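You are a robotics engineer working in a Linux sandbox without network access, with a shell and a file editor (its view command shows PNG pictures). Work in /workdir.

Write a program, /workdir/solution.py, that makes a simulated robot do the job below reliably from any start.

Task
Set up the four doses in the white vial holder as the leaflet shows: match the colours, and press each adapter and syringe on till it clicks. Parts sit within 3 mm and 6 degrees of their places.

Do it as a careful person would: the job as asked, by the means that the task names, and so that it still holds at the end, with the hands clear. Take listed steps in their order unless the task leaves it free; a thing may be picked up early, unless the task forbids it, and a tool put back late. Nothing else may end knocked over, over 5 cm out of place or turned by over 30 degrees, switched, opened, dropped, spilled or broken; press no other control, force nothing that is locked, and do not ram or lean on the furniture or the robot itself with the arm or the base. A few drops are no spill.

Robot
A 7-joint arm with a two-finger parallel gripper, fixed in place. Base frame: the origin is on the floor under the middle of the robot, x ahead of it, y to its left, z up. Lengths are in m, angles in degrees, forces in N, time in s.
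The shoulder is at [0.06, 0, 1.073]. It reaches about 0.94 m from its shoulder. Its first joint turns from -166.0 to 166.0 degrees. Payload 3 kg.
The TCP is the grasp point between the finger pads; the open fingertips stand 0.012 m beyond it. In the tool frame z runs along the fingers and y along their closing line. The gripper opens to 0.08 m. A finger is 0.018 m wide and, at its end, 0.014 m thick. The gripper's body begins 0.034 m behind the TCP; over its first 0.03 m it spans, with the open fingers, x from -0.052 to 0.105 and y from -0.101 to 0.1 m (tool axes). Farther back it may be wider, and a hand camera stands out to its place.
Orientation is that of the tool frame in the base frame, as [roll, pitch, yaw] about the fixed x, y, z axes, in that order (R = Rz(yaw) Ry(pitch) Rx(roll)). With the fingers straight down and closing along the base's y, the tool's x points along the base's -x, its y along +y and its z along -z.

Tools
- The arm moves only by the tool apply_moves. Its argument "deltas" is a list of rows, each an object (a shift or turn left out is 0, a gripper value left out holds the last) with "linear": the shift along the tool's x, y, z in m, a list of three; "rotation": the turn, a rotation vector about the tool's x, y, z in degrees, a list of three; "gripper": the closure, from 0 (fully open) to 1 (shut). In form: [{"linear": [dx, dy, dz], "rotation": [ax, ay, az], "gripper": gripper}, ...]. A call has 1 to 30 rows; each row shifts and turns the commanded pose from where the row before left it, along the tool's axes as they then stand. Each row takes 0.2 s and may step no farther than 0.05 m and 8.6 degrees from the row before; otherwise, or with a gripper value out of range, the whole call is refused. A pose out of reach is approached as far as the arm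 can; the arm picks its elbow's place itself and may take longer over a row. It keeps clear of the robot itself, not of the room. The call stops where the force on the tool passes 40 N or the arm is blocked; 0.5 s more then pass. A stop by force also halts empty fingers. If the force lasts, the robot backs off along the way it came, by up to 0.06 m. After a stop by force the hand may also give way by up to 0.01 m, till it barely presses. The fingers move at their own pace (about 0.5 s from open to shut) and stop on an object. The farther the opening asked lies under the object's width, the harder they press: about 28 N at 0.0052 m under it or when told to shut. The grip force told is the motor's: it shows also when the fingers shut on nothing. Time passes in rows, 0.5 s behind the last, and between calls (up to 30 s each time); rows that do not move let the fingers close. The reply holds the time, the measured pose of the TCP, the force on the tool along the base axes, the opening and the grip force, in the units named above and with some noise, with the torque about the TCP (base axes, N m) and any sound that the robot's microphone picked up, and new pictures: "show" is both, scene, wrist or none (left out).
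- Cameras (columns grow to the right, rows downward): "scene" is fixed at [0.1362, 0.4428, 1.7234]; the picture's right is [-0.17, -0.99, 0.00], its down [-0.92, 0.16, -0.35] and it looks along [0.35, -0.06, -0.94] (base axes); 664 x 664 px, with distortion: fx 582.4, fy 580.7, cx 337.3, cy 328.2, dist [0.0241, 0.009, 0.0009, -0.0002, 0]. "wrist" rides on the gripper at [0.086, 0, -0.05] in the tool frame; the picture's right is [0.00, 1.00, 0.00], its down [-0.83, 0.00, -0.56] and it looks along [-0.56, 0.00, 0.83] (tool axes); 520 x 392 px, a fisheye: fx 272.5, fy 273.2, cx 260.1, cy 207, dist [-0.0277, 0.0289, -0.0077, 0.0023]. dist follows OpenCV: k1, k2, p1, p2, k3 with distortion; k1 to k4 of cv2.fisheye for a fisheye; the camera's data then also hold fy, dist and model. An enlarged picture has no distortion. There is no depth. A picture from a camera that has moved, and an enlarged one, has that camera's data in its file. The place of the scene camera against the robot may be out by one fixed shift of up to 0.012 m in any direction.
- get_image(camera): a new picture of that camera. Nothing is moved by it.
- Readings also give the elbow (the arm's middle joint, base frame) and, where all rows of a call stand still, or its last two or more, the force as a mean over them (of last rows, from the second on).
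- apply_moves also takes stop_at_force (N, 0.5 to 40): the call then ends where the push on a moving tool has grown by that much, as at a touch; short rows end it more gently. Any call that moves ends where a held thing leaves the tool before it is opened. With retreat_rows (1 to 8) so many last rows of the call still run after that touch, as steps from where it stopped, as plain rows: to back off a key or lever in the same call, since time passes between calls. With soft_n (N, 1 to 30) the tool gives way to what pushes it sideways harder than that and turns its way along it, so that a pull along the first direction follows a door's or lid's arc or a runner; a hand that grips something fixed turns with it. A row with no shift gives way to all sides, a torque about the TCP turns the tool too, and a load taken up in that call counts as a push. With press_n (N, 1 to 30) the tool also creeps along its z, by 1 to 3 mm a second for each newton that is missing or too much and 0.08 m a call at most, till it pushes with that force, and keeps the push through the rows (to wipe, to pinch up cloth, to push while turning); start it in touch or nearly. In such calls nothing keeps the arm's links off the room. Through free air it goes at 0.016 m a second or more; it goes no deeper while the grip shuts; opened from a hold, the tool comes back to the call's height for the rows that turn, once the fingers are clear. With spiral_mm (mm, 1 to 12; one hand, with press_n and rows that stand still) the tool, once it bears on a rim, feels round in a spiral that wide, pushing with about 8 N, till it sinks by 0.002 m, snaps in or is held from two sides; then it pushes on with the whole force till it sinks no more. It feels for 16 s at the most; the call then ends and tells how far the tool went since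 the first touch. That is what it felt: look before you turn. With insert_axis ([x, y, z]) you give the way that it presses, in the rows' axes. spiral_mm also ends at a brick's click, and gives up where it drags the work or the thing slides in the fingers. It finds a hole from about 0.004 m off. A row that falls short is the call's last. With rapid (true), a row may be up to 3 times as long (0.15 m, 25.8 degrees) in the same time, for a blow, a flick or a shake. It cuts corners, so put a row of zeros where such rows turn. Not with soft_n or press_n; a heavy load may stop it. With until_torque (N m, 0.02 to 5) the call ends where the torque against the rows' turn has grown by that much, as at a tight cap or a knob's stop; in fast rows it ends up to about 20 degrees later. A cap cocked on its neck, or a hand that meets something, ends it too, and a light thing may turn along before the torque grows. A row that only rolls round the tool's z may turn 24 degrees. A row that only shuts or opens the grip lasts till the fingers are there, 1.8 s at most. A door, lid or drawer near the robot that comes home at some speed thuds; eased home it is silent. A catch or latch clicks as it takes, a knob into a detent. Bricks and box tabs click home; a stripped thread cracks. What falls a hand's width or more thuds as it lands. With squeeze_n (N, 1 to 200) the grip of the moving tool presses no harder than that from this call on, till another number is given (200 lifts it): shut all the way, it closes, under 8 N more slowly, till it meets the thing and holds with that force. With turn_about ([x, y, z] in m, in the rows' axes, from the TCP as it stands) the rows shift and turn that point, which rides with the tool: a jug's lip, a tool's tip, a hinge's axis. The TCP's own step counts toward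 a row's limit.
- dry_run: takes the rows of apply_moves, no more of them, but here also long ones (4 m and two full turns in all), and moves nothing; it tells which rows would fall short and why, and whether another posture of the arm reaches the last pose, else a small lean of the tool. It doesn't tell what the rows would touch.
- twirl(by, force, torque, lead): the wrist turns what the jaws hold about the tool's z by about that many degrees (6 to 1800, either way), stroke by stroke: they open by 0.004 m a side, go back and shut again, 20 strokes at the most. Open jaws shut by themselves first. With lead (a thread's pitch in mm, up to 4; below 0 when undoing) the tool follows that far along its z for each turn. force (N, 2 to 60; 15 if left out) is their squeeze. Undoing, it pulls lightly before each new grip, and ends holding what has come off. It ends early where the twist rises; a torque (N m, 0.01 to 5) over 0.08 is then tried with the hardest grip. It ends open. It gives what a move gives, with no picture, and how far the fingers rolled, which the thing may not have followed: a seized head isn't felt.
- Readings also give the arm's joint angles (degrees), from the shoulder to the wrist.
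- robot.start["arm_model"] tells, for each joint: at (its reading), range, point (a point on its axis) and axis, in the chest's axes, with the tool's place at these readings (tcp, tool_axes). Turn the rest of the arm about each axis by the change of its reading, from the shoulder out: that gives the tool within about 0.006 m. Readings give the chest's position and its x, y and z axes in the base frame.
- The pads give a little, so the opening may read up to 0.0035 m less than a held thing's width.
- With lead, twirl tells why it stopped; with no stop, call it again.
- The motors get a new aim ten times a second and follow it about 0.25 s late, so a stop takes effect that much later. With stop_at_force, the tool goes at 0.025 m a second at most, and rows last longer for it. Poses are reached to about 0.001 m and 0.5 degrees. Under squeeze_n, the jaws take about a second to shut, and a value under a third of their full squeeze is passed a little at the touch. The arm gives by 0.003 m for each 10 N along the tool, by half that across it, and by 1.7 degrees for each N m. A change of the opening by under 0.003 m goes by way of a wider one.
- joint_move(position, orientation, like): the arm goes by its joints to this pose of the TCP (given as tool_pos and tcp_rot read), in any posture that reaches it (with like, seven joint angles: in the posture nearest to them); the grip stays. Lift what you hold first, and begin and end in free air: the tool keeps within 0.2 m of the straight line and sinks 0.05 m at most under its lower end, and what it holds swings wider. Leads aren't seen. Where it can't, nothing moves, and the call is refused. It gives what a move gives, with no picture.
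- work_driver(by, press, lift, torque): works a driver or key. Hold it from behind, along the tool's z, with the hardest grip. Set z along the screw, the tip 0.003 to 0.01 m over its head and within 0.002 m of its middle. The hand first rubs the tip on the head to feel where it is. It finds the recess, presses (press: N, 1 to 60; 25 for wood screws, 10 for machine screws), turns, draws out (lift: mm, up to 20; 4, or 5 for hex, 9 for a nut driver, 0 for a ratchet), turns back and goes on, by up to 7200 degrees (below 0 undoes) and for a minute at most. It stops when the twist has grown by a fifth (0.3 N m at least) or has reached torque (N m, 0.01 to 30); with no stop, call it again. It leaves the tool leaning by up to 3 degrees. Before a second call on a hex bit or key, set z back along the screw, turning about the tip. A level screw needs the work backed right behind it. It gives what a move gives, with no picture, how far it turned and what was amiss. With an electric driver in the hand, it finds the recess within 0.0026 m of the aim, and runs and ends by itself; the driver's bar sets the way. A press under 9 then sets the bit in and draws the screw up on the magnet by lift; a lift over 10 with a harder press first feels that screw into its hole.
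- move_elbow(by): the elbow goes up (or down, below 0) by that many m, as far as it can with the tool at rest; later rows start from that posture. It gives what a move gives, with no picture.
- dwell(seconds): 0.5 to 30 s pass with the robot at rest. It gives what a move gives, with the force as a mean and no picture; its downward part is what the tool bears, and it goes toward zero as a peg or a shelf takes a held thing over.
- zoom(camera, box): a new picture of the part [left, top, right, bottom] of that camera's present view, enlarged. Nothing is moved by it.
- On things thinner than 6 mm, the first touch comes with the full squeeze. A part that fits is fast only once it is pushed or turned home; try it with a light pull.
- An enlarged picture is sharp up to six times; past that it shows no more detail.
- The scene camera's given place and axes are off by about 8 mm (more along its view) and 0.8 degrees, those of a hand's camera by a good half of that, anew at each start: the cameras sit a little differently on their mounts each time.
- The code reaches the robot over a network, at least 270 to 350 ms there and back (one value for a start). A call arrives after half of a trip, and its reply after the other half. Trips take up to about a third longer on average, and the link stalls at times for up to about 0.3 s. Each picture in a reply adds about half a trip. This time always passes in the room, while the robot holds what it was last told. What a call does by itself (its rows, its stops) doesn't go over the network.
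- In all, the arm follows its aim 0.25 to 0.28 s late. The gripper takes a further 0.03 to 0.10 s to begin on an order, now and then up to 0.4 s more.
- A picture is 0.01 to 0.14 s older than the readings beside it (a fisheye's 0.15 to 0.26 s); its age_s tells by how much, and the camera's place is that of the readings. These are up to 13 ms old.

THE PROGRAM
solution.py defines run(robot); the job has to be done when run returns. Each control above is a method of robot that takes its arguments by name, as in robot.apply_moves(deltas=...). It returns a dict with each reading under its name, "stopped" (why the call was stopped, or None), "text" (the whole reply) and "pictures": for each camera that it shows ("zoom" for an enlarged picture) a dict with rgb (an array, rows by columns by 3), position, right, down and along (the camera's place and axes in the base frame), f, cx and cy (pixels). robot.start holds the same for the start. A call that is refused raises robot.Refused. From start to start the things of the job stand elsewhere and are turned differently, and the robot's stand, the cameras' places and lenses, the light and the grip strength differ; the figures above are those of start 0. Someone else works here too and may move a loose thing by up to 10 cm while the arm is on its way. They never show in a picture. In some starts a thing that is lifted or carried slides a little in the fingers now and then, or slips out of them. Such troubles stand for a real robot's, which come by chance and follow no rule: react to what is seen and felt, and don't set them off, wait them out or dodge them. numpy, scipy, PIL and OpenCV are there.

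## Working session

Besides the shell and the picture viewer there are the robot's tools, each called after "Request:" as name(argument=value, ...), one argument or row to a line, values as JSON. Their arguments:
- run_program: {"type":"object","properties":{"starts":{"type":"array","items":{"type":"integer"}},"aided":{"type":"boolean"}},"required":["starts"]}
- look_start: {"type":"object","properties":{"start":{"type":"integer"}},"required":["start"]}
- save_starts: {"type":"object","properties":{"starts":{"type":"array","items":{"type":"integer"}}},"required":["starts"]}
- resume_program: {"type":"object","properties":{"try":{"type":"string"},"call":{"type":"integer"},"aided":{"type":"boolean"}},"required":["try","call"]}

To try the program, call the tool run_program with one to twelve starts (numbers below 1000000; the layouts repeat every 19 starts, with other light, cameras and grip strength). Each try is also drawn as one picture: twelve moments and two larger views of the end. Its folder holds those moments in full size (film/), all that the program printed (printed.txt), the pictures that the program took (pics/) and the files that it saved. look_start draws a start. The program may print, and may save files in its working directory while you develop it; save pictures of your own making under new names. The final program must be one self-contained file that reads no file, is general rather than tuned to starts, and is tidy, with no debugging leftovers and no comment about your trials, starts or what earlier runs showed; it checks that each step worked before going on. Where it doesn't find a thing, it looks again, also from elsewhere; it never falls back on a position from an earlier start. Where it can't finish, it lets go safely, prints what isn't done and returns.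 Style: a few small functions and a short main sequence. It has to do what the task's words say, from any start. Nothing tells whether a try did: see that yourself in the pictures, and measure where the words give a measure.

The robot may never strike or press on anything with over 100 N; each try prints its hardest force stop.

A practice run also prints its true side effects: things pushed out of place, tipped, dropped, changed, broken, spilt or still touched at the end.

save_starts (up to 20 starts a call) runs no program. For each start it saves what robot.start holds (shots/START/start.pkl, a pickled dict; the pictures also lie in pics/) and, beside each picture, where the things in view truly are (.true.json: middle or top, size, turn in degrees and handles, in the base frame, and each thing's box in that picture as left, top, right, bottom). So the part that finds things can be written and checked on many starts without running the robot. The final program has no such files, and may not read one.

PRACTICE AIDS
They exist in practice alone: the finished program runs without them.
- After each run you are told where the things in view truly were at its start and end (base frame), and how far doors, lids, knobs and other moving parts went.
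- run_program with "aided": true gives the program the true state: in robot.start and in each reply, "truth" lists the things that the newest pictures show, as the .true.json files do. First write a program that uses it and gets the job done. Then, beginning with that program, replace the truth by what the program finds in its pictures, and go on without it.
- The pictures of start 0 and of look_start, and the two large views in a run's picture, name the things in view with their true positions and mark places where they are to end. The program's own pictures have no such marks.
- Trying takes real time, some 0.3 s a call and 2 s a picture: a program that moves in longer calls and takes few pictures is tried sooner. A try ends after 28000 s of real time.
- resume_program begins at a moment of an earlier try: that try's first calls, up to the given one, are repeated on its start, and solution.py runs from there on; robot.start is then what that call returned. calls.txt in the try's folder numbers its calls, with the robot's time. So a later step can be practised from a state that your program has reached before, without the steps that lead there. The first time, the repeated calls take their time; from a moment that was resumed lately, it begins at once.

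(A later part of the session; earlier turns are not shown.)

Request:
run_program(
  starts=[1003,1008,1022,1041,1012,1013,1014,1015,1016,1017,1018,1019],
  aided=true,
)

```text
start 1003: the program ran to its end; ended at 614 s after 334 calls; force stops 1, the hardest at 40 N; side effects: none; picture: runs/039_start1003/film.png
truly, at the start (base frame, m): neck plate middle [0.427, 0.424, 0.746], turned -41.0 degrees; blue band vial middle [0.192, 0.454, 0.775], turned 95.0 degrees; red band vial middle [0.085, 0.419, 0.775], turned 150.0 degrees; green band vial middle [0.236, 0.536, 0.775], turned -131.0 degrees; yellow band vial middle [0.191, 0.289, 0.775], turned 28.0 degrees; blue vial adapter middle [0.307, 0.296, 0.757], turned -133.0 degrees; blue band syringe middle [0.523, 0.229, 0.811], turned -50.0 degrees; red vial adapter middle [0.32, 0.239, 0.757], turned 21.0 degrees; red band syringe middle [0.439, 0.157, 0.811], turned -50.0 degrees; green vial adapter middle [0.123, 0.484, 0.757], turned -36.0 degrees; green band syringe middle [0.482, 0.193, 0.811], turned -50.0 degrees; yellow vial adapter middle [0.213, 0.224, 0.757], turned -142.0 degrees; yellow band syringe middle [0.394, 0.121, 0.811], turned -50.0 degrees; red tape gun middle [0.062, 0.626, 0.769], turned 55.0 degrees
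truly, at the end (base frame, m): neck plate middle [0.352, 0.365, 0.799], turned -45.0 degrees; blue band vial middle [0.285, 0.431, 0.781], turned 94.0 degrees; red band vial middle [0.329, 0.388, 0.781], turned 150.0 degrees; green band vial middle [0.373, 0.344, 0.781], turned -130.0 degrees; yellow band vial middle [0.417, 0.3, 0.781], turned -123.0 degrees; blue vial adapter middle [0.285, 0.431, 0.824], turned -135.0 degrees; blue band syringe middle [0.285, 0.431, 0.897], turned -47.0 degrees; red vial adapter middle [0.329, 0.388, 0.824], turned 20.0 degrees; red band syringe middle [0.33, 0.388, 0.897], turned -44.0 degrees; green vial adapter middle [0.373, 0.344, 0.824], turned -36.0 degrees; green band syringe middle [0.374, 0.344, 0.897], turned -45.0 degrees; yellow vial adapter middle [0.417, 0.3, 0.824], turned -133.0 degrees; yellow band syringe middle [0.418, 0.3, 0.897], turned -44.0 degrees; syringe stand middle [0.459, 0.175, 0.76], turned -50.0 degrees; dose leaflet middle [0.562, 0.573, 0.873], turned -34.0 degrees
truly, parts that move: left spill locker door turns from 0 (shut) to 105 (open) degrees: 0 at the start, 0 to 0 on the way, 0 at the end; brown ward carton right bottom flap turns from 90 (shut) to 0 (open) degrees: -0 at the start, -0 to -0 on the way, -0 at the end; brown ward carton right wall turns from 90 (shut) to 0 (open) degrees: 2 at the start, 2 to 2 on the way, 2 at the end; brown ward carton right top flap turns from 90 (shut) to 0 (open) degrees: -0 at the start, -0 to -0 on the way, -0 at the end
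All four doses are set up.

start 1008: the program ran to its end; ended at 605 s after 328 calls; force stops 0; side effects: none; picture: runs/039_start1008/film.png
truly, at the start (base frame, m): neck plate middle [0.441, 0.655, 0.746], turned -41.0 degrees; blue band vial middle [0.117, 0.679, 0.775], turned 132.0 degrees; red band vial middle [0.328, 0.469, 0.775], turned -81.0 degrees; green band vial middle [0.263, 0.776, 0.775], turned 166.0 degrees; yellow band vial middle [0.191, 0.716, 0.775], turned -128.0 degrees; blue vial adapter middle [0.338, 0.359, 0.757], turned -32.0 degrees; blue band syringe middle [0.553, 0.492, 0.811], turned -47.0 degrees; red vial adapter middle [0.265, 0.566, 0.757], turned 99.0 degrees; red band syringe middle [0.473, 0.415, 0.811], turned -47.0 degrees; green vial adapter middle [0.23, 0.614, 0.757], turned -27.0 degrees; green band syringe middle [0.514, 0.453, 0.811], turned -47.0 degrees; yellow vial adapter middle [0.18, 0.507, 0.757], turned 91.0 degrees; yellow band syringe middle [0.431, 0.376, 0.811], turned -47.0 degrees; syringe stand middle [0.492, 0.434, 0.76], turned -47.0 degrees
truly, at the end (base frame, m): neck plate middle [0.352, 0.578, 0.799], turned 135.0 degrees; blue band vial middle [0.285, 0.643, 0.781], turned 131.0 degrees; red band vial middle [0.33, 0.599, 0.781], turned -80.0 degrees; green band vial middle [0.373, 0.555, 0.781], turned 176.0 degrees; yellow band vial middle [0.417, 0.512, 0.781], turned 110.0 degrees; blue vial adapter middle [0.285, 0.643, 0.824], turned -34.0 degrees; blue band syringe middle [0.286, 0.642, 0.897], turned -45.0 degrees; red vial adapter middle [0.33, 0.599, 0.824], turned 102.0 degrees; red band syringe middle [0.331, 0.599, 0.897], turned -45.0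 degrees; green vial adapter middle [0.374, 0.555, 0.824], turned -23.0 degrees; green band syringe middle [0.374, 0.555, 0.897], turned -45.0 degrees; yellow vial adapter middle [0.418, 0.512, 0.824], turned 130.0 degrees; yellow band syringe middle [0.418, 0.512, 0.897], turned -44.0 degrees; syringe stand middle [0.492, 0.434, 0.76], turned -46.0 degrees
truly, parts that move: left spill locker door turns from 0 (shut) to 105 (open) degrees: 0 at the start, 0 to 0 on the way, 0 at the end; brown ward carton right wall turns from 90 (shut) to 0 (open) degrees: 2 at the start, 2 to 2 on the way, 2 at the end; brown ward carton right bottom flap turns from 90 (shut) to 0 (open) degrees: -0 at the start, -0 to -0 on the way, -0 at the end
All four doses are set up.

start 1022: the program ran to its end; ended at 675 s after 335 calls; force stops 0; side effects: none; picture: runs/039_start1022/film.png
truly, at the start (base frame, m): neck plate middle [0.427, 0.424, 0.746], turned -41.0 degrees; blue band vial middle [0.192, 0.454, 0.775], turned 95.0 degrees; red band vial middle [0.085, 0.419, 0.775], turned 150.0 degrees; green band vial middle [0.236, 0.536, 0.775], turned -131.0 degrees; yellow band vial middle [0.191, 0.289, 0.775], turned 28.0 degrees; blue vial adapter middle [0.307, 0.296, 0.757], turned -133.0 degrees; blue band syringe middle [0.523, 0.229, 0.811], turned -50.0 degrees; red vial adapter middle [0.32, 0.239, 0.757], turned 21.0 degrees; red band syringe middle [0.439, 0.157, 0.811], turned -50.0 degrees; green vial adapter middle [0.123, 0.484, 0.757], turned -36.0 degrees; green band syringe middle [0.482, 0.193, 0.811], turned -50.0 degrees; yellow vial adapter middle [0.213, 0.224, 0.757], turned -142.0 degrees; yellow band syringe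 middle [0.394, 0.121, 0.811], turned -50.0 degrees; red tape gun middle [0.062, 0.626, 0.769], turned 55.0 degrees; brown ward carton right bottom flap middle [-0.184, 0.7, 0.744], turned to -0.0 degrees (shut 90.0, open 0.0); brown ward carton right wall middle [-0.122, 0.761, 0.744], turned to 2.0 degrees (shut 90.0, open 0.0)
truly, at the end (base frame, m): neck plate middle [0.351, 0.366, 0.799], turned -45.0 degrees; blue band vial middle [0.285, 0.431, 0.781], turned 94.0 degrees; red band vial middle [0.329, 0.389, 0.781], turned 150.0 degrees; green band vial middle [0.373, 0.344, 0.781], turned -130.0 degrees; yellow band vial middle [0.416, 0.3, 0.781], turned 89.0 degrees; blue vial adapter middle [0.285, 0.431, 0.824], turned -135.0 degrees; blue band syringe middle [0.286, 0.432, 0.897], turned -46.0 degrees; red vial adapter middle [0.329, 0.389, 0.824], turned 21.0 degrees; red band syringe middle [0.33, 0.39, 0.897], turned -44.0 degrees; green vial adapter middle [0.373, 0.344, 0.824], turned -34.0 degrees; green band syringe middle [0.374, 0.345, 0.897], turned -45.0 degrees; yellow vial adapter middle [0.416, 0.3, 0.824], turned -132.0 degrees; yellow band syringe middle [0.417, 0.301, 0.897], turned -45.0 degrees; syringe stand middle [0.459, 0.175, 0.76], turned -50.0 degrees; dose leaflet middle [0.562, 0.573, 0.873], turned -34.0 degrees
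truly, parts that move: brown ward carton right bottom flap turns from 90 (shut) to 0 (open) degrees: -0 at the start, -0 to -0 on the way, -0 at the end; brown ward carton right wall turns from 90 (shut) to 0 (open) degrees: 2 at the start, 2 to 2 on the way, 2 at the end; left spill locker door turns from 0 (shut) to 105 (open) degrees: 0 at the start, 0 to 0 on the way, 0 at the end
All four doses are set up.

start 1041: the program ran to its end; ended at 1582 s after 884 calls; force stops 1, the hardest at 40 N; side effects: dk blue syringe is still touched; dk red syringe is still touched; picture: runs/039_start1041/film.png
truly, at the start (base frame, m): neck plate middle [0.427, 0.424, 0.746], turned -41.0 degrees; blue band vial middle [0.192, 0.454, 0.775], turned 95.0 degrees; red band vial middle [0.085, 0.419, 0.775], turned 150.0 degrees; green band vial middle [0.236, 0.536, 0.775], turned -131.0 degrees; yellow band vial middle [0.191, 0.289, 0.775], turned 28.0 degrees; blue vial adapter middle [0.307, 0.296, 0.757], turned -133.0 degrees; blue band syringe middle [0.523, 0.229, 0.811], turned -50.0 degrees; red vial adapter middle [0.32, 0.239, 0.757], turned 21.0 degrees; red band syringe middle [0.439, 0.157, 0.811], turned -50.0 degrees; green vial adapter middle [0.123, 0.484, 0.757], turned -36.0 degrees; green band syringe middle [0.482, 0.193, 0.811], turned -50.0 degrees; yellow vial adapter middle [0.213, 0.224, 0.757], turned -142.0 degrees; yellow band syringe middle [0.394, 0.121, 0.811], turned -50.0 degrees; red tape gun middle [0.062, 0.626, 0.769], turned 55.0 degrees; brown ward carton right wall middle [-0.122, 0.761, 0.744], turned to 2.0 degrees (shut 90.0, open 0.0); brown ward carton right bottom flap middle [-0.184, 0.7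, 0.744], turned to -0.0 degrees (shut 90.0, open 0.0)
truly, at the end (base frame, m): neck plate middle [0.266, 0.266, 0.765], turned -30.0 degrees; blue band vial middle [0.195, 0.328, 0.764], turned 153.0 degrees; red band vial middle [0.248, 0.297, 0.765], turned 153.0 degrees; green band vial middle [0.304, 0.266, 0.762], turned -45.0 degrees; yellow band vial middle [0.357, 0.238, 0.762], turned -42.0 degrees; blue vial adapter middle [0.174, 0.29, 0.76], turned -20.0 degrees; blue band syringe middle [0.139, 0.226, 0.754], turned -31.0 degrees; red vial adapter middle [0.229, 0.257, 0.759], turned -42.0 degrees; red band syringe middle [0.197, 0.193, 0.749], turned -26.0 degrees; green vial adapter middle [0.281, 0.229, 0.765], turned -29.0 degrees; green band syringe middle [0.48, 0.189, 0.811], turned -51.0 degrees; yellow vial adapter middle [0.336, 0.197, 0.766], turned -44.0 degrees; yellow band syringe middle [0.392, 0.119, 0.811], turned -50.0 degrees; syringe stand middle [0.457, 0.173, 0.76], turned -50.0 degrees; left spill locker door middle [0.842, 0.156, 0.925], turned to 0.0 degrees (shut 0.0, open 105.0); dose leaflet middle [0.562, 0.573, 0.873], turned -34.0 degrees
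truly, parts that move: brown ward carton right wall turns from 90 (shut) to 0 (open) degrees: 2 at the start, 2 to 2 on the way, 2 at the end; brown ward carton right bottom flap turns from 90 (shut) to 0 (open) degrees: -0 at the start, -0 to -0 on the way, -0 at the end; left spill locker door turns from 0 (shut) to 105 (open) degrees: 0 at the start, 0 to 0 on the way, 0 at the end
Trouble with the syringe of dose 3: it would not go in.
Trouble with the syringe of dose 3: it would not go in.
Trouble with the syringe of dose 3: it would not go in.
Trouble with the syringe of dose 3: it would not go in.
Trouble with the syringe of dose 3: it would not go in.
Trouble with the syringe of dose 3: it would not go in.
Stopped: the syringe of dose 3 could not be set. Not done: the syringe of dose 3, the syringe of dose 4

start 1012: the program ran to its end; ended at 624 s after 334 calls; force stops 0; side effects: none; picture: runs/039_start1012/film.png
truly, at the start (base frame, m): neck plate middle [0.444, 0.51, 0.746], turned -47.0 degrees; blue band vial middle [0.137, 0.413, 0.775], turned 12.0 degrees; red band vial middle [0.162, 0.54, 0.775], turned -117.0 degrees; green band vial middle [0.284, 0.621, 0.775], turned -128.0 degrees; yellow band vial middle [0.271, 0.36, 0.775], turned -141.0 degrees; blue vial adapter middle [0.202, 0.292, 0.757], turned -136.0 degrees; blue band syringe middle [0.492, 0.271, 0.811], turned -44.0 degrees; red vial adapter middle [0.202, 0.488, 0.757], turned -58.0 degrees; red band syringe middle [0.415, 0.192, 0.811], turned -44.0 degrees; green vial adapter middle [0.196, 0.352, 0.757], turned -149.0 degrees; green band syringe middle [0.455, 0.232, 0.811], turned -44.0 degrees; yellow vial adapter middle [0.328, 0.324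, 0.757], turned 16.0 degrees; yellow band syringe middle [0.375, 0.151, 0.811], turned -44.0 degrees; red tape gun middle [0.062, 0.696, 0.769], turned 55.0 degrees
truly, at the end (base frame, m): neck plate middle [0.352, 0.436, 0.799], turned -45.0 degrees; blue band vial middle [0.285, 0.502, 0.781], turned 9.0 degrees; red band vial middle [0.33, 0.459, 0.781], turned -118.0 degrees; green band vial middle [0.373, 0.414, 0.781], turned -129.0 degrees; yellow band vial middle [0.417, 0.369, 0.781], turned -92.0 degrees; blue vial adapter middle [0.285, 0.503, 0.824], turned -136.0 degrees; blue band syringe middle [0.285, 0.503, 0.897], turned -45.0 degrees; red vial adapter middle [0.33, 0.459, 0.824], turned -54.0 degrees; red band syringe middle [0.331, 0.459, 0.897], turned -44.0 degrees; green vial adapter middle [0.373, 0.414, 0.824], turned -147.0 degrees; green band syringe middle [0.374, 0.414, 0.897], turned -46.0 degrees; yellow vial adapter middle [0.417, 0.369, 0.824], turned -16.0 degrees; yellow band syringe middle [0.418, 0.369, 0.897], turned -44.0 degrees; syringe stand middle [0.433, 0.211, 0.76], turned -44.0 degrees
truly, parts that move: left spill locker door turns from 0 (shut) to 105 (open) degrees: 0 at the start, 0 to 0 on the way, 0 at the end; brown ward carton right wall turns from 90 (shut) to 0 (open) degrees: 2 at the start, 2 to 2 on the way, 2 at the end
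All four doses are set up.

start 1013: the program ran to its end; ended at 583 s after 306 calls; force stops 0; side effects: none; picture: runs/039_start1013/film.png
truly, at the start (base frame, m): neck plate middle [0.526, 0.537, 0.746], turned -43.0 degrees; blue band vial middle [0.253, 0.382, 0.775], turned -90.0 degrees; red band vial middle [0.31, 0.741, 0.775], turned 144.0 degrees; green band vial middle [0.214, 0.608, 0.775], turned -141.0 degrees; yellow band vial middle [0.357, 0.284, 0.775], turned -97.0 degrees; blue vial adapter middle [0.221, 0.53, 0.757], turned -73.0 degrees; blue band syringe middle [0.566, 0.381, 0.811], turned -44.0 degrees; red vial adapter middle [0.312, 0.431, 0.757], turned -29.0 degrees; red band syringe middle [0.49, 0.301, 0.811], turned -44.0 degrees; green vial adapter middle [0.143, 0.529, 0.757], turned -87.0 degrees; green band syringe middle [0.529, 0.341, 0.811], turned -44.0 degrees; yellow vial adapter middle [0.183, 0.455, 0.757], turned 109.0 degrees; yellow band syringe middle [0.45, 0.26, 0.811], turned -44.0 degrees; syringe stand middle [0.508, 0.321, 0.76], turned -44.0 degrees
truly, at the end (base frame, m): neck plate middle [0.387, 0.472, 0.799], turned 135.0 degrees; blue band vial middle [0.32, 0.538, 0.781], turned -90.0 degrees; red band vial middle [0.364, 0.494, 0.781], turned 146.0 degrees; green band vial middle [0.408, 0.449, 0.781], turned -145.0 degrees; yellow band vial middle [0.452, 0.407, 0.781], turned -127.0 degrees; blue vial adapter middle [0.32, 0.538, 0.824], turned -70.0 degrees; blue band syringe middle [0.321, 0.538, 0.897], turned -45.0 degrees; red vial adapter middle [0.364, 0.494, 0.824], turned -27.0 degrees; red band syringe middle [0.365, 0.494, 0.897], turned -45.0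 degrees; green vial adapter middle [0.408, 0.449, 0.824], turned -87.0 degrees; green band syringe middle [0.409, 0.449, 0.897], turned -45.0 degrees; yellow vial adapter middle [0.453, 0.407, 0.824], turned 60.0 degrees; yellow band syringe middle [0.454, 0.407, 0.897], turned -45.0 degrees; syringe stand middle [0.508, 0.321, 0.76], turned -44.0 degrees
truly, parts that move: left spill locker door turns from 0 (shut) to 105 (open) degrees: 0 at the start, 0 to 0 on the way, 0 at the end; brown ward carton right top flap turns from 90 (shut) to 0 (open) degrees: -0 at the start, -0 to -0 on the way, -0 at the end; brown ward carton right wall turns from 90 (shut) to 0 (open) degrees: 2 at the start, 2 to 2 on the way, 2 at the end; brown ward carton right bottom flap turns from 90 (shut) to 0 (open) degrees: -0 at the start, -0 to -0 on the way, -0 at the end
All four doses are set up.

start 1014: the program ran to its end; ended at 598 s after 312 calls; force stops 0; side effects: none; picture: runs/039_start1014/film.png
truly, at the start (base frame, m): neck plate middle [0.468, 0.496, 0.746], turned -40.0 degrees; blue band vial middle [0.29, 0.593, 0.775], turned -103.0 degrees; red band vial middle [0.204, 0.441, 0.775], turned 0.0 degrees; green band vial middle [0.353, 0.648, 0.775], turned 135.0 degrees; yellow band vial middle [0.169, 0.525, 0.775], turned -78.0 degrees; blue vial adapter middle [0.218, 0.571, 0.757], turned 80.0 degrees; blue band syringe middle [0.601, 0.298, 0.811], turned -48.0 degrees; red vial adapter middle [0.334, 0.287, 0.757], turned 66.0 degrees; red band syringe middle [0.519, 0.224, 0.811], turned -48.0 degrees; green vial adapter middle [0.281, 0.32, 0.757], turned 84.0 degrees; green band syringe middle [0.561, 0.261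, 0.811], turned -48.0 degrees; yellow vial adapter middle [0.408, 0.245, 0.757], turned -86.0 degrees; yellow band syringe middle [0.476, 0.186, 0.811], turned -48.0 degrees; dose leaflet middle [0.628, 0.639, 0.873], turned -45.0 degrees; syringe stand middle [0.538, 0.242, 0.76], turned -48.0 degrees
truly, at the end (base frame, m): neck plate middle [0.386, 0.401, 0.799], turned -45.0 degrees; blue band vial middle [0.32, 0.467, 0.781], turned -103.0 degrees; red band vial middle [0.364, 0.424, 0.781], turned -1.0 degrees; green band vial middle [0.408, 0.38, 0.781], turned 137.0 degrees; yellow band vial middle [0.452, 0.336, 0.781], turned -69.0 degrees; blue vial adapter middle [0.321, 0.467, 0.824], turned 79.0 degrees; blue band syringe middle [0.321, 0.467, 0.897], turned -46.0 degrees; red vial adapter middle [0.364, 0.424, 0.824], turned 64.0 degrees; red band syringe middle [0.366, 0.424, 0.897], turned -45.0 degrees; green vial adapter middle [0.408, 0.38, 0.824], turned 88.0 degrees; green band syringe middle [0.409, 0.379, 0.897], turned -45.0 degrees; yellow vial adapter middle [0.453, 0.336, 0.824], turned -87.0 degrees; yellow band syringe middle [0.454, 0.336, 0.897], turned -45.0 degrees; syringe stand middle [0.539, 0.243, 0.76], turned -48.0 degrees
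truly, parts that move: left spill locker door turns from 0 (shut) to 105 (open) degrees: 0 at the start, 0 to 0 on the way, 0 at the end; brown ward carton right wall turns from 90 (shut) to 0 (open) degrees: 2 at the start, 2 to 2 on the way, 2 at the end; brown ward carton right bottom flap turns from 90 (shut) to 0 (open) degrees: -0 at the start, -0 to -0 on the way, -0 at the end
All four doses are set up.

start 1015: the program ran to its end; ended at 628 s after 313 calls; force stops 1, the hardest at 40 N; side effects: none; picture: runs/039_start1015/film.png
truly, at the start (base frame, m): neck plate middle [0.583, 0.14, 0.746], turned -70.0 degrees; blue band vial middle [0.295, 0.272, 0.775], turned -154.0 degrees; red band vial middle [0.44, 0.319, 0.775], turned -13.0 degrees; green band vial middle [0.387, 0.184, 0.775], turned -40.0 degrees; yellow band vial middle [0.303, 0.138, 0.775], turned -29.0 degrees; blue vial adapter middle [0.361, 0.033, 0.757], turned 13.0 degrees; blue band syringe middle [0.583, -0.166, 0.811], turned -94.0 degrees; red vial adapter middle [0.306, -0.113, 0.757], turned 84.0 degrees; red band syringe middle [0.473, -0.159, 0.811], turned -94.0 degrees; green vial adapter middle [0.361, -0.033, 0.757], turned -39.0 degrees; green band syringe middle [0.529, -0.163, 0.811], turned -94.0 degrees; yellow vial adapter middle [0.278, 0.019, 0.757], turned 24.0 degrees; yellow band syringe middle [0.416, -0.154, 0.811], turned -94.0 degrees; syringe stand middle [0.5, -0.16, 0.76], turned -94.0 degrees; left spill locker door middle [0.656, -0.435, 0.925], turned to 0.0 degrees (shut 0.0, open 105.0)
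truly, at the end (base frame, m): neck plate middle [0.457, 0.06, 0.799], turned -90.0 degrees; blue band vial middle [0.457, 0.154, 0.781], turned -154.0 degrees; red band vial middle [0.457, 0.092, 0.781], turned -13.0 degrees; green band vial middle [0.457, 0.03, 0.781], turned -39.0 degrees; yellow band vial middle [0.458, -0.033, 0.781], turned 1.0 degrees; blue vial adapter middle [0.457, 0.154, 0.824], turned 15.0 degrees; blue band syringe middle [0.458, 0.153, 0.897], turned -90.0 degrees; red vial adapter middle [0.457, 0.092, 0.824], turned 85.0 degrees; red band syringe middle [0.458, 0.091, 0.897], turned -90.0 degrees; green vial adapter middle [0.457, 0.03, 0.824], turned -37.0 degrees; green band syringe middle [0.458, 0.029, 0.897], turned -90.0 degrees; yellow vial adapter middle [0.458, -0.033, 0.824], turned 42.0 degrees; yellow band syringe middle [0.458, -0.033, 0.897], turned -90.0 degrees; syringe stand middle [0.5, -0.16, 0.76], turned -94.0 degrees; dose leaflet middle [0.775, 0.121, 0.873], turned -92.0 degrees
truly, parts that move: left spill locker door turns from 0 (shut) to 105 (open) degrees: 0 at the start, 0 to 0 on the way, 0 at the end; brown ward carton right bottom flap turns from 90 (shut) to 0 (open) degrees: -0 at the start, -0 to -0 on the way, -0 at the end; brown ward carton right wall turns from 90 (shut) to 0 (open) degrees: 2 at the start, 2 to 2 on the way, 2 at the end; brown ward carton right top flap turns from 90 (shut) to 0 (open) degrees: -0 at the start, -0 to -0 on the way, -0 at the end
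All four doses are set up.

start 1016: the program ran to its end; ended at 642 s after 332 calls; force stops 0; side effects: none; picture: runs/039_start1016/film.png
truly, at the start (base frame, m): neck plate middle [0.462, 0.482, 0.746], turned -41.0 degrees; blue band vial middle [0.146, 0.517, 0.775], turned 109.0 degrees; red band vial middle [0.141, 0.414, 0.775], turned 81.0 degrees; green band vial middle [0.242, 0.534, 0.775], turned -43.0 degrees; yellow band vial middle [0.225, 0.342, 0.775], turned 54.0 degrees; blue vial adapter middle [0.201, 0.468, 0.757], turned 155.0 degrees; blue band syringe middle [0.591, 0.331, 0.811], turned -41.0 degrees; red vial adapter middle [0.344, 0.335, 0.757], turned 152.0 degrees; red band syringe middle [0.519, 0.247, 0.811], turned -41.0 degrees; green vial adapter middle [0.365, 0.281, 0.757], turned 64.0 degrees; green band syringe middle [0.556, 0.289, 0.811], turned -41.0 degrees; yellow vial adapter middle [0.395, 0.234, 0.757], turned 39.0 degrees; yellow band syringe middle [0.481, 0.204, 0.811], turned -41.0 degrees; syringe stand middle [0.536, 0.267, 0.76], turned -41.0 degrees; dose leaflet middle [0.615, 0.631, 0.873], turned -51.0 degrees
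truly, at the end (base frame, m): neck plate middle [0.386, 0.401, 0.799], turned -45.0 degrees; blue band vial middle [0.32, 0.467, 0.781], turned 109.0 degrees; red band vial middle [0.365, 0.424, 0.781], turned 83.0 degrees; green band vial middle [0.408, 0.379, 0.781], turned -43.0 degrees; yellow band vial middle [0.452, 0.335, 0.781], turned -97.0 degrees; blue vial adapter middle [0.32, 0.467, 0.824], turned 155.0 degrees; blue band syringe middle [0.321, 0.466, 0.897], turned -45.0 degrees; red vial adapter middle [0.365, 0.424, 0.824], turned 152.0 degrees; red band syringe middle [0.365, 0.423, 0.897], turned -45.0 degrees; green vial adapter middle [0.408, 0.379, 0.824], turned 64.0 degrees; green band syringe middle [0.409, 0.378, 0.897], turned -45.0 degrees; yellow vial adapter middle [0.452, 0.335, 0.824], turned 38.0 degrees; yellow band syringe middle [0.453, 0.335, 0.897], turned -45.0 degrees; syringe stand middle [0.536, 0.268, 0.76], turned -41.0 degrees
truly, parts that move: left spill locker door turns from 0 (shut) to 105 (open) degrees: 0 at the start, 0 to 0 on the way, 0 at the end; brown ward carton right wall turns from 90 (shut) to 0 (open) degrees: 2 at the start, 2 to 2 on the way, 2 at the end; brown ward carton right bottom flap turns from 90 (shut) to 0 (open) degrees: -0 at the start, -0 to -0 on the way, -0 at the end
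All four doses are set up.

start 1017: the program ran to its end; ended at 673 s after 327 calls; force stops 0; side effects: none; picture: runs/039_start1017/film.png
truly, at the start (base frame, m): neck plate middle [0.496, 0.609, 0.746], turned 130.0 degrees; blue band vial middle [0.32, 0.321, 0.775], turned 36.0 degrees; red band vial middle [0.124, 0.461, 0.775], turned 136.0 degrees; green band vial middle [0.195, 0.49, 0.775], turned -105.0 degrees; yellow band vial middle [0.158, 0.615, 0.775], turned -44.0 degrees; blue vial adapter middle [0.391, 0.194, 0.757], turned 22.0 degrees; blue band syringe middle [0.575, 0.341, 0.811], turned -53.0 degrees; red vial adapter middle [0.617, 0.393, 0.757], turned -19.0 degrees; red band syringe middle [0.487, 0.274, 0.811], turned -53.0 degrees; green vial adapter middle [0.253, 0.676, 0.757], turned 163.0 degrees; green band syringe middle [0.532, 0.308, 0.811], turned -53.0 degrees; yellow vial adapter middle [0.332, 0.42, 0.757], turned 45.0 degrees; yellow band syringe middle [0.44, 0.24, 0.811], turned -53.0 degrees; syringe stand middle [0.508, 0.291, 0.76], turned -53.0 degrees
truly, at the end (base frame, m): neck plate middle [0.386, 0.472, 0.799], turned 135.0 degrees; blue band vial middle [0.321, 0.537, 0.781], turned 36.0 degrees; red band vial middle [0.365, 0.494, 0.781], turned 136.0 degrees; green band vial middle [0.409, 0.45, 0.781], turned -105.0 degrees; yellow band vial middle [0.452, 0.406, 0.781], turned -13.0 degrees; blue vial adapter middle [0.321, 0.537, 0.824], turned 23.0 degrees; blue band syringe middle [0.322, 0.536, 0.897], turned -46.0 degrees; red vial adapter middle [0.365, 0.494, 0.824], turned -21.0 degrees; red band syringe middle [0.366, 0.493, 0.897], turned -45.0 degrees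; green vial adapter middle [0.409, 0.45, 0.824], turned 155.0 degrees; green band syringe middle [0.411, 0.451, 0.897], turned -45.0 degrees; yellow vial adapter middle [0.452, 0.406, 0.824], turned 46.0 degrees; yellow band syringe middle [0.453, 0.406, 0.897], turned -45.0 degrees; syringe stand middle [0.508, 0.291, 0.76], turned -53.0 degrees
truly, parts that move: left spill locker door turns from 0 (shut) to 105 (open) degrees: 0 at the start, 0 to 0 on the way, 0 at the end; brown ward carton right bottom flap turns from 90 (shut) to 0 (open) degrees: -0 at the start, -0 to -0 on the way, -0 at the end; brown ward carton right wall turns from 90 (shut) to 0 (open) degrees: 2 at the start, 2 to 2 on the way, 2 at the end; brown ward carton right top flap turns from 90 (shut) to 0 (open) degrees: -0 at the start, -0 to -0 on the way, -0 at the end
All four doses are set up.

start 1018: the program ran to its end; ended at 628 s after 328 calls; force stops 0; side effects: none; picture: runs/039_start1018/film.png
truly, at the start (base frame, m): neck plate middle [0.463, 0.535, 0.746], turned -43.0 degrees; blue band vial middle [0.345, 0.773, 0.775], turned -1.0 degrees; red band vial middle [0.12, 0.555, 0.775], turned 93.0 degrees; green band vial middle [0.238, 0.48, 0.775], turned -51.0 degrees; yellow band vial middle [0.094, 0.475, 0.775], turned -179.0 degrees; blue vial adapter middle [0.275, 0.677, 0.757], turned 34.0 degrees; blue band syringe middle [0.619, 0.401, 0.811], turned -47.0 degrees; red vial adapter middle [0.351, 0.414, 0.757], turned -93.0 degrees; red band syringe middle [0.539, 0.325, 0.811], turned -47.0 degrees; green vial adapter middle [0.251, 0.6, 0.757], turned -75.0 degrees; green band syringe middle [0.58, 0.363, 0.811], turned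 -47.0 degrees; yellow vial adapter middle [0.391, 0.261, 0.757], turned -55.0 degrees; yellow band syringe middle [0.497, 0.286, 0.811], turned -47.0 degrees; syringe stand middle [0.558, 0.344, 0.76], turned -47.0 degrees
truly, at the end (base frame, m): neck plate middle [0.387, 0.471, 0.799], turned 135.0 degrees; blue band vial middle [0.321, 0.536, 0.781], turned 29.0 degrees; red band vial middle [0.365, 0.493, 0.781], turned 93.0 degrees; green band vial middle [0.409, 0.449, 0.781], turned -52.0 degrees; yellow band vial middle [0.452, 0.406, 0.781], turned 41.0 degrees; blue vial adapter middle [0.321, 0.536, 0.824], turned 34.0 degrees; blue band syringe middle [0.321, 0.536, 0.897], turned -45.0 degrees; red vial adapter middle [0.365, 0.493, 0.824], turned -94.0 degrees; red band syringe middle [0.365, 0.492, 0.897], turned -45.0 degrees; green vial adapter middle [0.409, 0.449, 0.824], turned -76.0 degrees; green band syringe middle [0.409, 0.449, 0.897], turned -45.0 degrees; yellow vial adapter middle [0.452, 0.406, 0.824], turned -54.0 degrees; yellow band syringe middle [0.453, 0.406, 0.897], turned -45.0 degrees; syringe stand middle [0.558, 0.344, 0.76], turned -47.0 degrees
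truly, parts that move: left spill locker door turns from 0 (shut) to 105 (open) degrees: 0 at the start, 0 to 0 on the way, 0 at the end; brown ward carton right top flap turns from 90 (shut) to 0 (open) degrees: -0 at the start, -0 to -0 on the way, -0 at the end; brown ward carton right bottom flap turns from 90 (shut) to 0 (open) degrees: -0 at the start, -0 to -0 on the way, -0 at the end; brown ward carton right wall turns from 90 (shut) to 0 (open) degrees: 2 at the start, 2 to 2 on the way, 2 at the end
All four doses are set up.

start 1019: the program ran to its end; ended at 709 s after 348 calls; force stops 0; side effects: none; picture: runs/039_start1019/film.png
truly, at the start (base frame, m): neck plate middle [0.461, 0.671, 0.746], turned -58.0 degrees; blue band vial middle [0.224, 0.765, 0.775], turned 139.0 degrees; red band vial middle [0.353, 0.44, 0.775], turned 21.0 degrees; green band vial middle [0.318, 0.809, 0.775], turned 88.0 degrees; yellow band vial middle [0.131, 0.699, 0.775], turned 134.0 degrees; blue vial adapter middle [0.168, 0.603, 0.757], turned 38.0 degrees; blue band syringe middle [0.585, 0.502, 0.811], turned -45.0 degrees; red vial adapter middle [0.412, 0.345, 0.757], turned -127.0 degrees; red band syringe middle [0.507, 0.423, 0.811], turned -45.0 degrees; green vial adapter middle [0.208, 0.487, 0.757], turned 55.0 degrees; green band syringe middle [0.547, 0.462, 0.811], turned -45.0 degrees; yellow vial adapter middle [0.274, 0.518, 0.757], turned 76.0 degrees; yellow band syringe middle [0.466, 0.382, 0.811], turned -45.0 degrees
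truly, at the end (base frame, m): neck plate middle [0.351, 0.578, 0.799], turned -45.0 degrees; blue band vial middle [0.285, 0.643, 0.781], turned 85.0 degrees; red band vial middle [0.329, 0.6, 0.781], turned 22.0 degrees; green band vial middle [0.373, 0.556, 0.781], turned 28.0 degrees; yellow band vial middle [0.417, 0.512, 0.781], turned 134.0 degrees; blue vial adapter middle [0.285, 0.643, 0.824], turned 59.0 degrees; blue band syringe middle [0.285, 0.643, 0.897], turned -45.0 degrees; red vial adapter middle [0.329, 0.6, 0.824], turned -126.0 degrees; red band syringe middle [0.33, 0.6, 0.897], turned -45.0 degrees; green vial adapter middle [0.373, 0.556, 0.824], turned 55.0 degrees; green band syringe middle [0.373, 0.556, 0.897], turned -45.0 degrees; yellow vial adapter middle [0.417, 0.512, 0.824], turned 74.0 degrees; yellow band syringe middle [0.417, 0.512, 0.897], turned -45.0 degrees; syringe stand middle [0.525, 0.442, 0.76], turned -45.0 degrees
truly, parts that move: left spill locker door turns from 0 (shut) to 105 (open) degrees: 0 at the start, 0 to 0 on the way, 0 at the end; brown ward carton right wall turns from 90 (shut) to 0 (open) degrees: 2 at the start, 2 to 2 on the way, 2 at the end; brown ward carton right bottom flap turns from 90 (shut) to 0 (open) degrees: -0 at the start, -0 to -0 on the way, -0 at the end
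Trouble with the vial of dose 1: it is no longer where it was seen.
All four doses are set up.
```

```bash
cd /workdir; ls runs | tail -15; cat runs/039_start1041/notes.txt | head -80; ls runs/039_start1041
```

```text
037_start1011
038_start1003
038_start1008
039_start1003
039_start1008
039_start1012
039_start1013
039_start1014
039_start1015
039_start1016
039_start1017
039_start1018
039_start1019
039_start1022
039_start1041
[25] holder [351.9 365.8 740. ] -44.9583 0.0001 [ 4.6 -3.9 -4.3  3.4 -4.5 -4.6] 0.9345
[25]   stock vial 0 [0.87, 0.38, 0.52]
[25]   stock vial 1 [0.75, 0.29, 0.35]
[25]   stock vial 2 [0.86, 0.25, 0.24]
[25]   stock vial 3 [0.84, 0.48, 0.3]
[25]   stock plate None [1.06, 0.14, 0.14]
[25]   stock adapter 0 [0.94, 0.2, 0.08, 0.11]
[25]   stock adapter 1 [0.93, 0.27, 0.13, 0.1]
[25]   stock adapter 2 [0.78, 0.1, 0.08, 0.06]
[25]   stock adapter 3 [0.93, 0.28, 0.12, 0.08]
[25]   stock syringe 0 [0.88, 0.38]
[25]   stock syringe 1 [0.87, 0.31]
[25]   stock syringe 2 [0.89, 0.31]
[25]   stock syringe 3 [0.87, 0.33]
[25] pick vial 0 -10 0 0 0.0249
[27]   hover 0.9444 [0.9 0.3 0.4] 0.8000
[34]   held 0.0190 0.9700 [ 0.1  0.7 -0.5] tilt -0.7 yaw -0.0 [0. 0. 0.]
[35]   weight [-0.01, -0.18, -0.5]
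[36]   held 0.0190 0.9700 [-0.  -0.1 -0. ] tilt 0.0 yaw 0.0 [0. 0. 0.]
[36]   carry -10 0.0241
[38]   held 0.0190 0.9800 [-0. -0.  0.] tilt 0.1 yaw 0.0 [0. 0. 0.]
[41]   over [ 0.1 -0.2]
[43]   held 0.0190 0.9800 [ 0.1 -0.  -0.1] tilt -0.2 yaw -0.0 [0. 0. 0.]
[43]   pressed [ 0.4  0.7 -0. ] 0.3000 []
[45] pick vial 1 -10 0 0 0.0413
[47]   hover 0.9889 [2.5 0.5 0.3] 0.5000
[54]   held 0.0193 0.9900 [ 0.4  0.2 -0.2] tilt -0.8 yaw -0.0 [0. 0. 0.]
[55]   weight [-0.01, 0.25, -0.64]
[56]   held 0.0193 1.0000 [-0.   0.1  0. ] tilt 0.1 yaw -0.0 [0. 0. 0.]
[56]   carry -10 0.0313
[58]   held 0.0192 0.9900 [ 0.2  0.2 -0.1] tilt -0.3 yaw 0.0 [0. 0. 0.]
[61]   over [-0.3  0.2]
[63]   held 0.0192 0.9800 [ 0.  -0.1  0. ] tilt 0.0 yaw -0.0 [0. 0. 0.]
[63]   pressed [ 0.3  0.7 -0.3] 0.4000 []
[65] pick vial 2 -10 0 0 0.0420
[67]   hover 0.9333 [1.3 1.3 0.4] 0.6000
[74]   held 0.0193 0.9700 [ 0.4 -0.5 -0.6] tilt -0.7 yaw 0.0 [0. 0. 0.]
[75]   weight [-0.1, -0.21, -0.79]
[76]   held 0.0193 0.9800 [ 0.  0. -0.] tilt -0.0 yaw 0.0 [0. 0. 0.]
[76]   carry -10 0.0317
[78]   held 0.0193 0.9700 [-0.2  0.1 -2.5] tilt 0.1 yaw -0.0 [0. 0. 0.]
[81]   over [-0.  -0.5]
[83]   held 0.0193 0.9800 [-0.1 -0.  -0. ] tilt 0.0 yaw -0.0 [0. 0. 0.]
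[83]   pressed [-0.3 -0.  -0.1] 0.2000 []
[85] pick vial 3 -10 0 0 0.0558
[87]   hover 1.0000 [0.3 0.8 0.4] 0.9000
[94]   held 0.0193 0.9900 [ 0.3 -0.5 -0.4] tilt -0.4 yaw 0.0 [0. 0. 0.]
[95]   weight [-0.07, -0.21, -0.48]
[96]   held 0.0193 1.0000 [-0. -0. -0.] tilt -0.0 yaw -0.0 [0. 0. 0.]
[96]   carry -160 0.0201
[98]   held 0.0193 0.9800 [ 0.3 -0.1 -0. ] tilt -0.3 yaw -0.0 [0. 0. 0.]
[101]   over [-0.2  0.3]
[103]   held 0.0193 0.9900 [ 0.2  0.1 -0.2] tilt -0.5 yaw -0.0 [0. 0. 0.]
[103]   pressed [ 0.1 -0.3 -0.2] 0.6000 []
[110]   seated vial 0 0.8600 0.0018
[110]   seated vial 1 0.8900 0.0008
[110]   seated vial 2 0.7900 0.0023
[110]   seated vial 3 0.6600 0.0028
[113] plate 0.9674 [427.4 424.3 740. ] -40.7915 [0.6 0.5 0. ]
[113]   across -0.0125
[113]   along 0.0126 94 0 [-0.   0.  17.5]
[115]   hoverplate 0.9638 [0.1 0.7 0. ] 0.0091
[122]   held 0.0427 0.6500 [-0.9  1.  -0.5] tilt 0.3 yaw 0.0 [0. 0. 0.]
[123]   weight [-0.09, -0.26, -1.41]
[124]   held 0.0427 0.6800 [-0.   0.   0.1] tilt 0.0 yaw -0.1 [0. 0. 0.]
[124]   parking [ 62.  119.8   0. ] -0.0002
[124]   carry 90 0.0115
[126]   held 0.0427 0.6900 [0.1 0.2 0.1] tilt 0.1 yaw -0.1 [0. 0. 0.]
[129]   over [-0.5 -0.2]
[131]   held 0.0427 0.6500 [-0.1 -0.3 -0.1] tilt 0.1 yaw -0.0 [0. 0. 0.]
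[131]   pressed [ 0.7 -0.9  0.6] 0.2000 []
[135] plate 0.7826 [330.2 387.7 804.5] -44.8317 [ 0.2 -0.   0. ]
[135]   across 0.0131
[138]   hoverplate 0.8039 [ 0.1 -0.2  0. ] 0.0563
[145]   held 0.0507 0.8800 [-0.5 -0.7  0.1] tilt 0.1 yaw -0.1 [0. 0. 0.]
[146]   weight [0.14, -0.04, -1.32]
[147]   held 0.0507 0.8800 [ 0. -0.  0.] tilt 0.0 yaw -0.0 [0. 0. 0.]
[147]   carry 180 0.0138
[149]   held 0.0507 0.8600 [-0. -0. -0.] tilt -0.0 yaw -0.0 [0. 0. 0.]
[152]   over [0.8 0. ]
calls.txt
film
film.png
log.pkl
notes.txt
pics
printed.txt
solution.py
```

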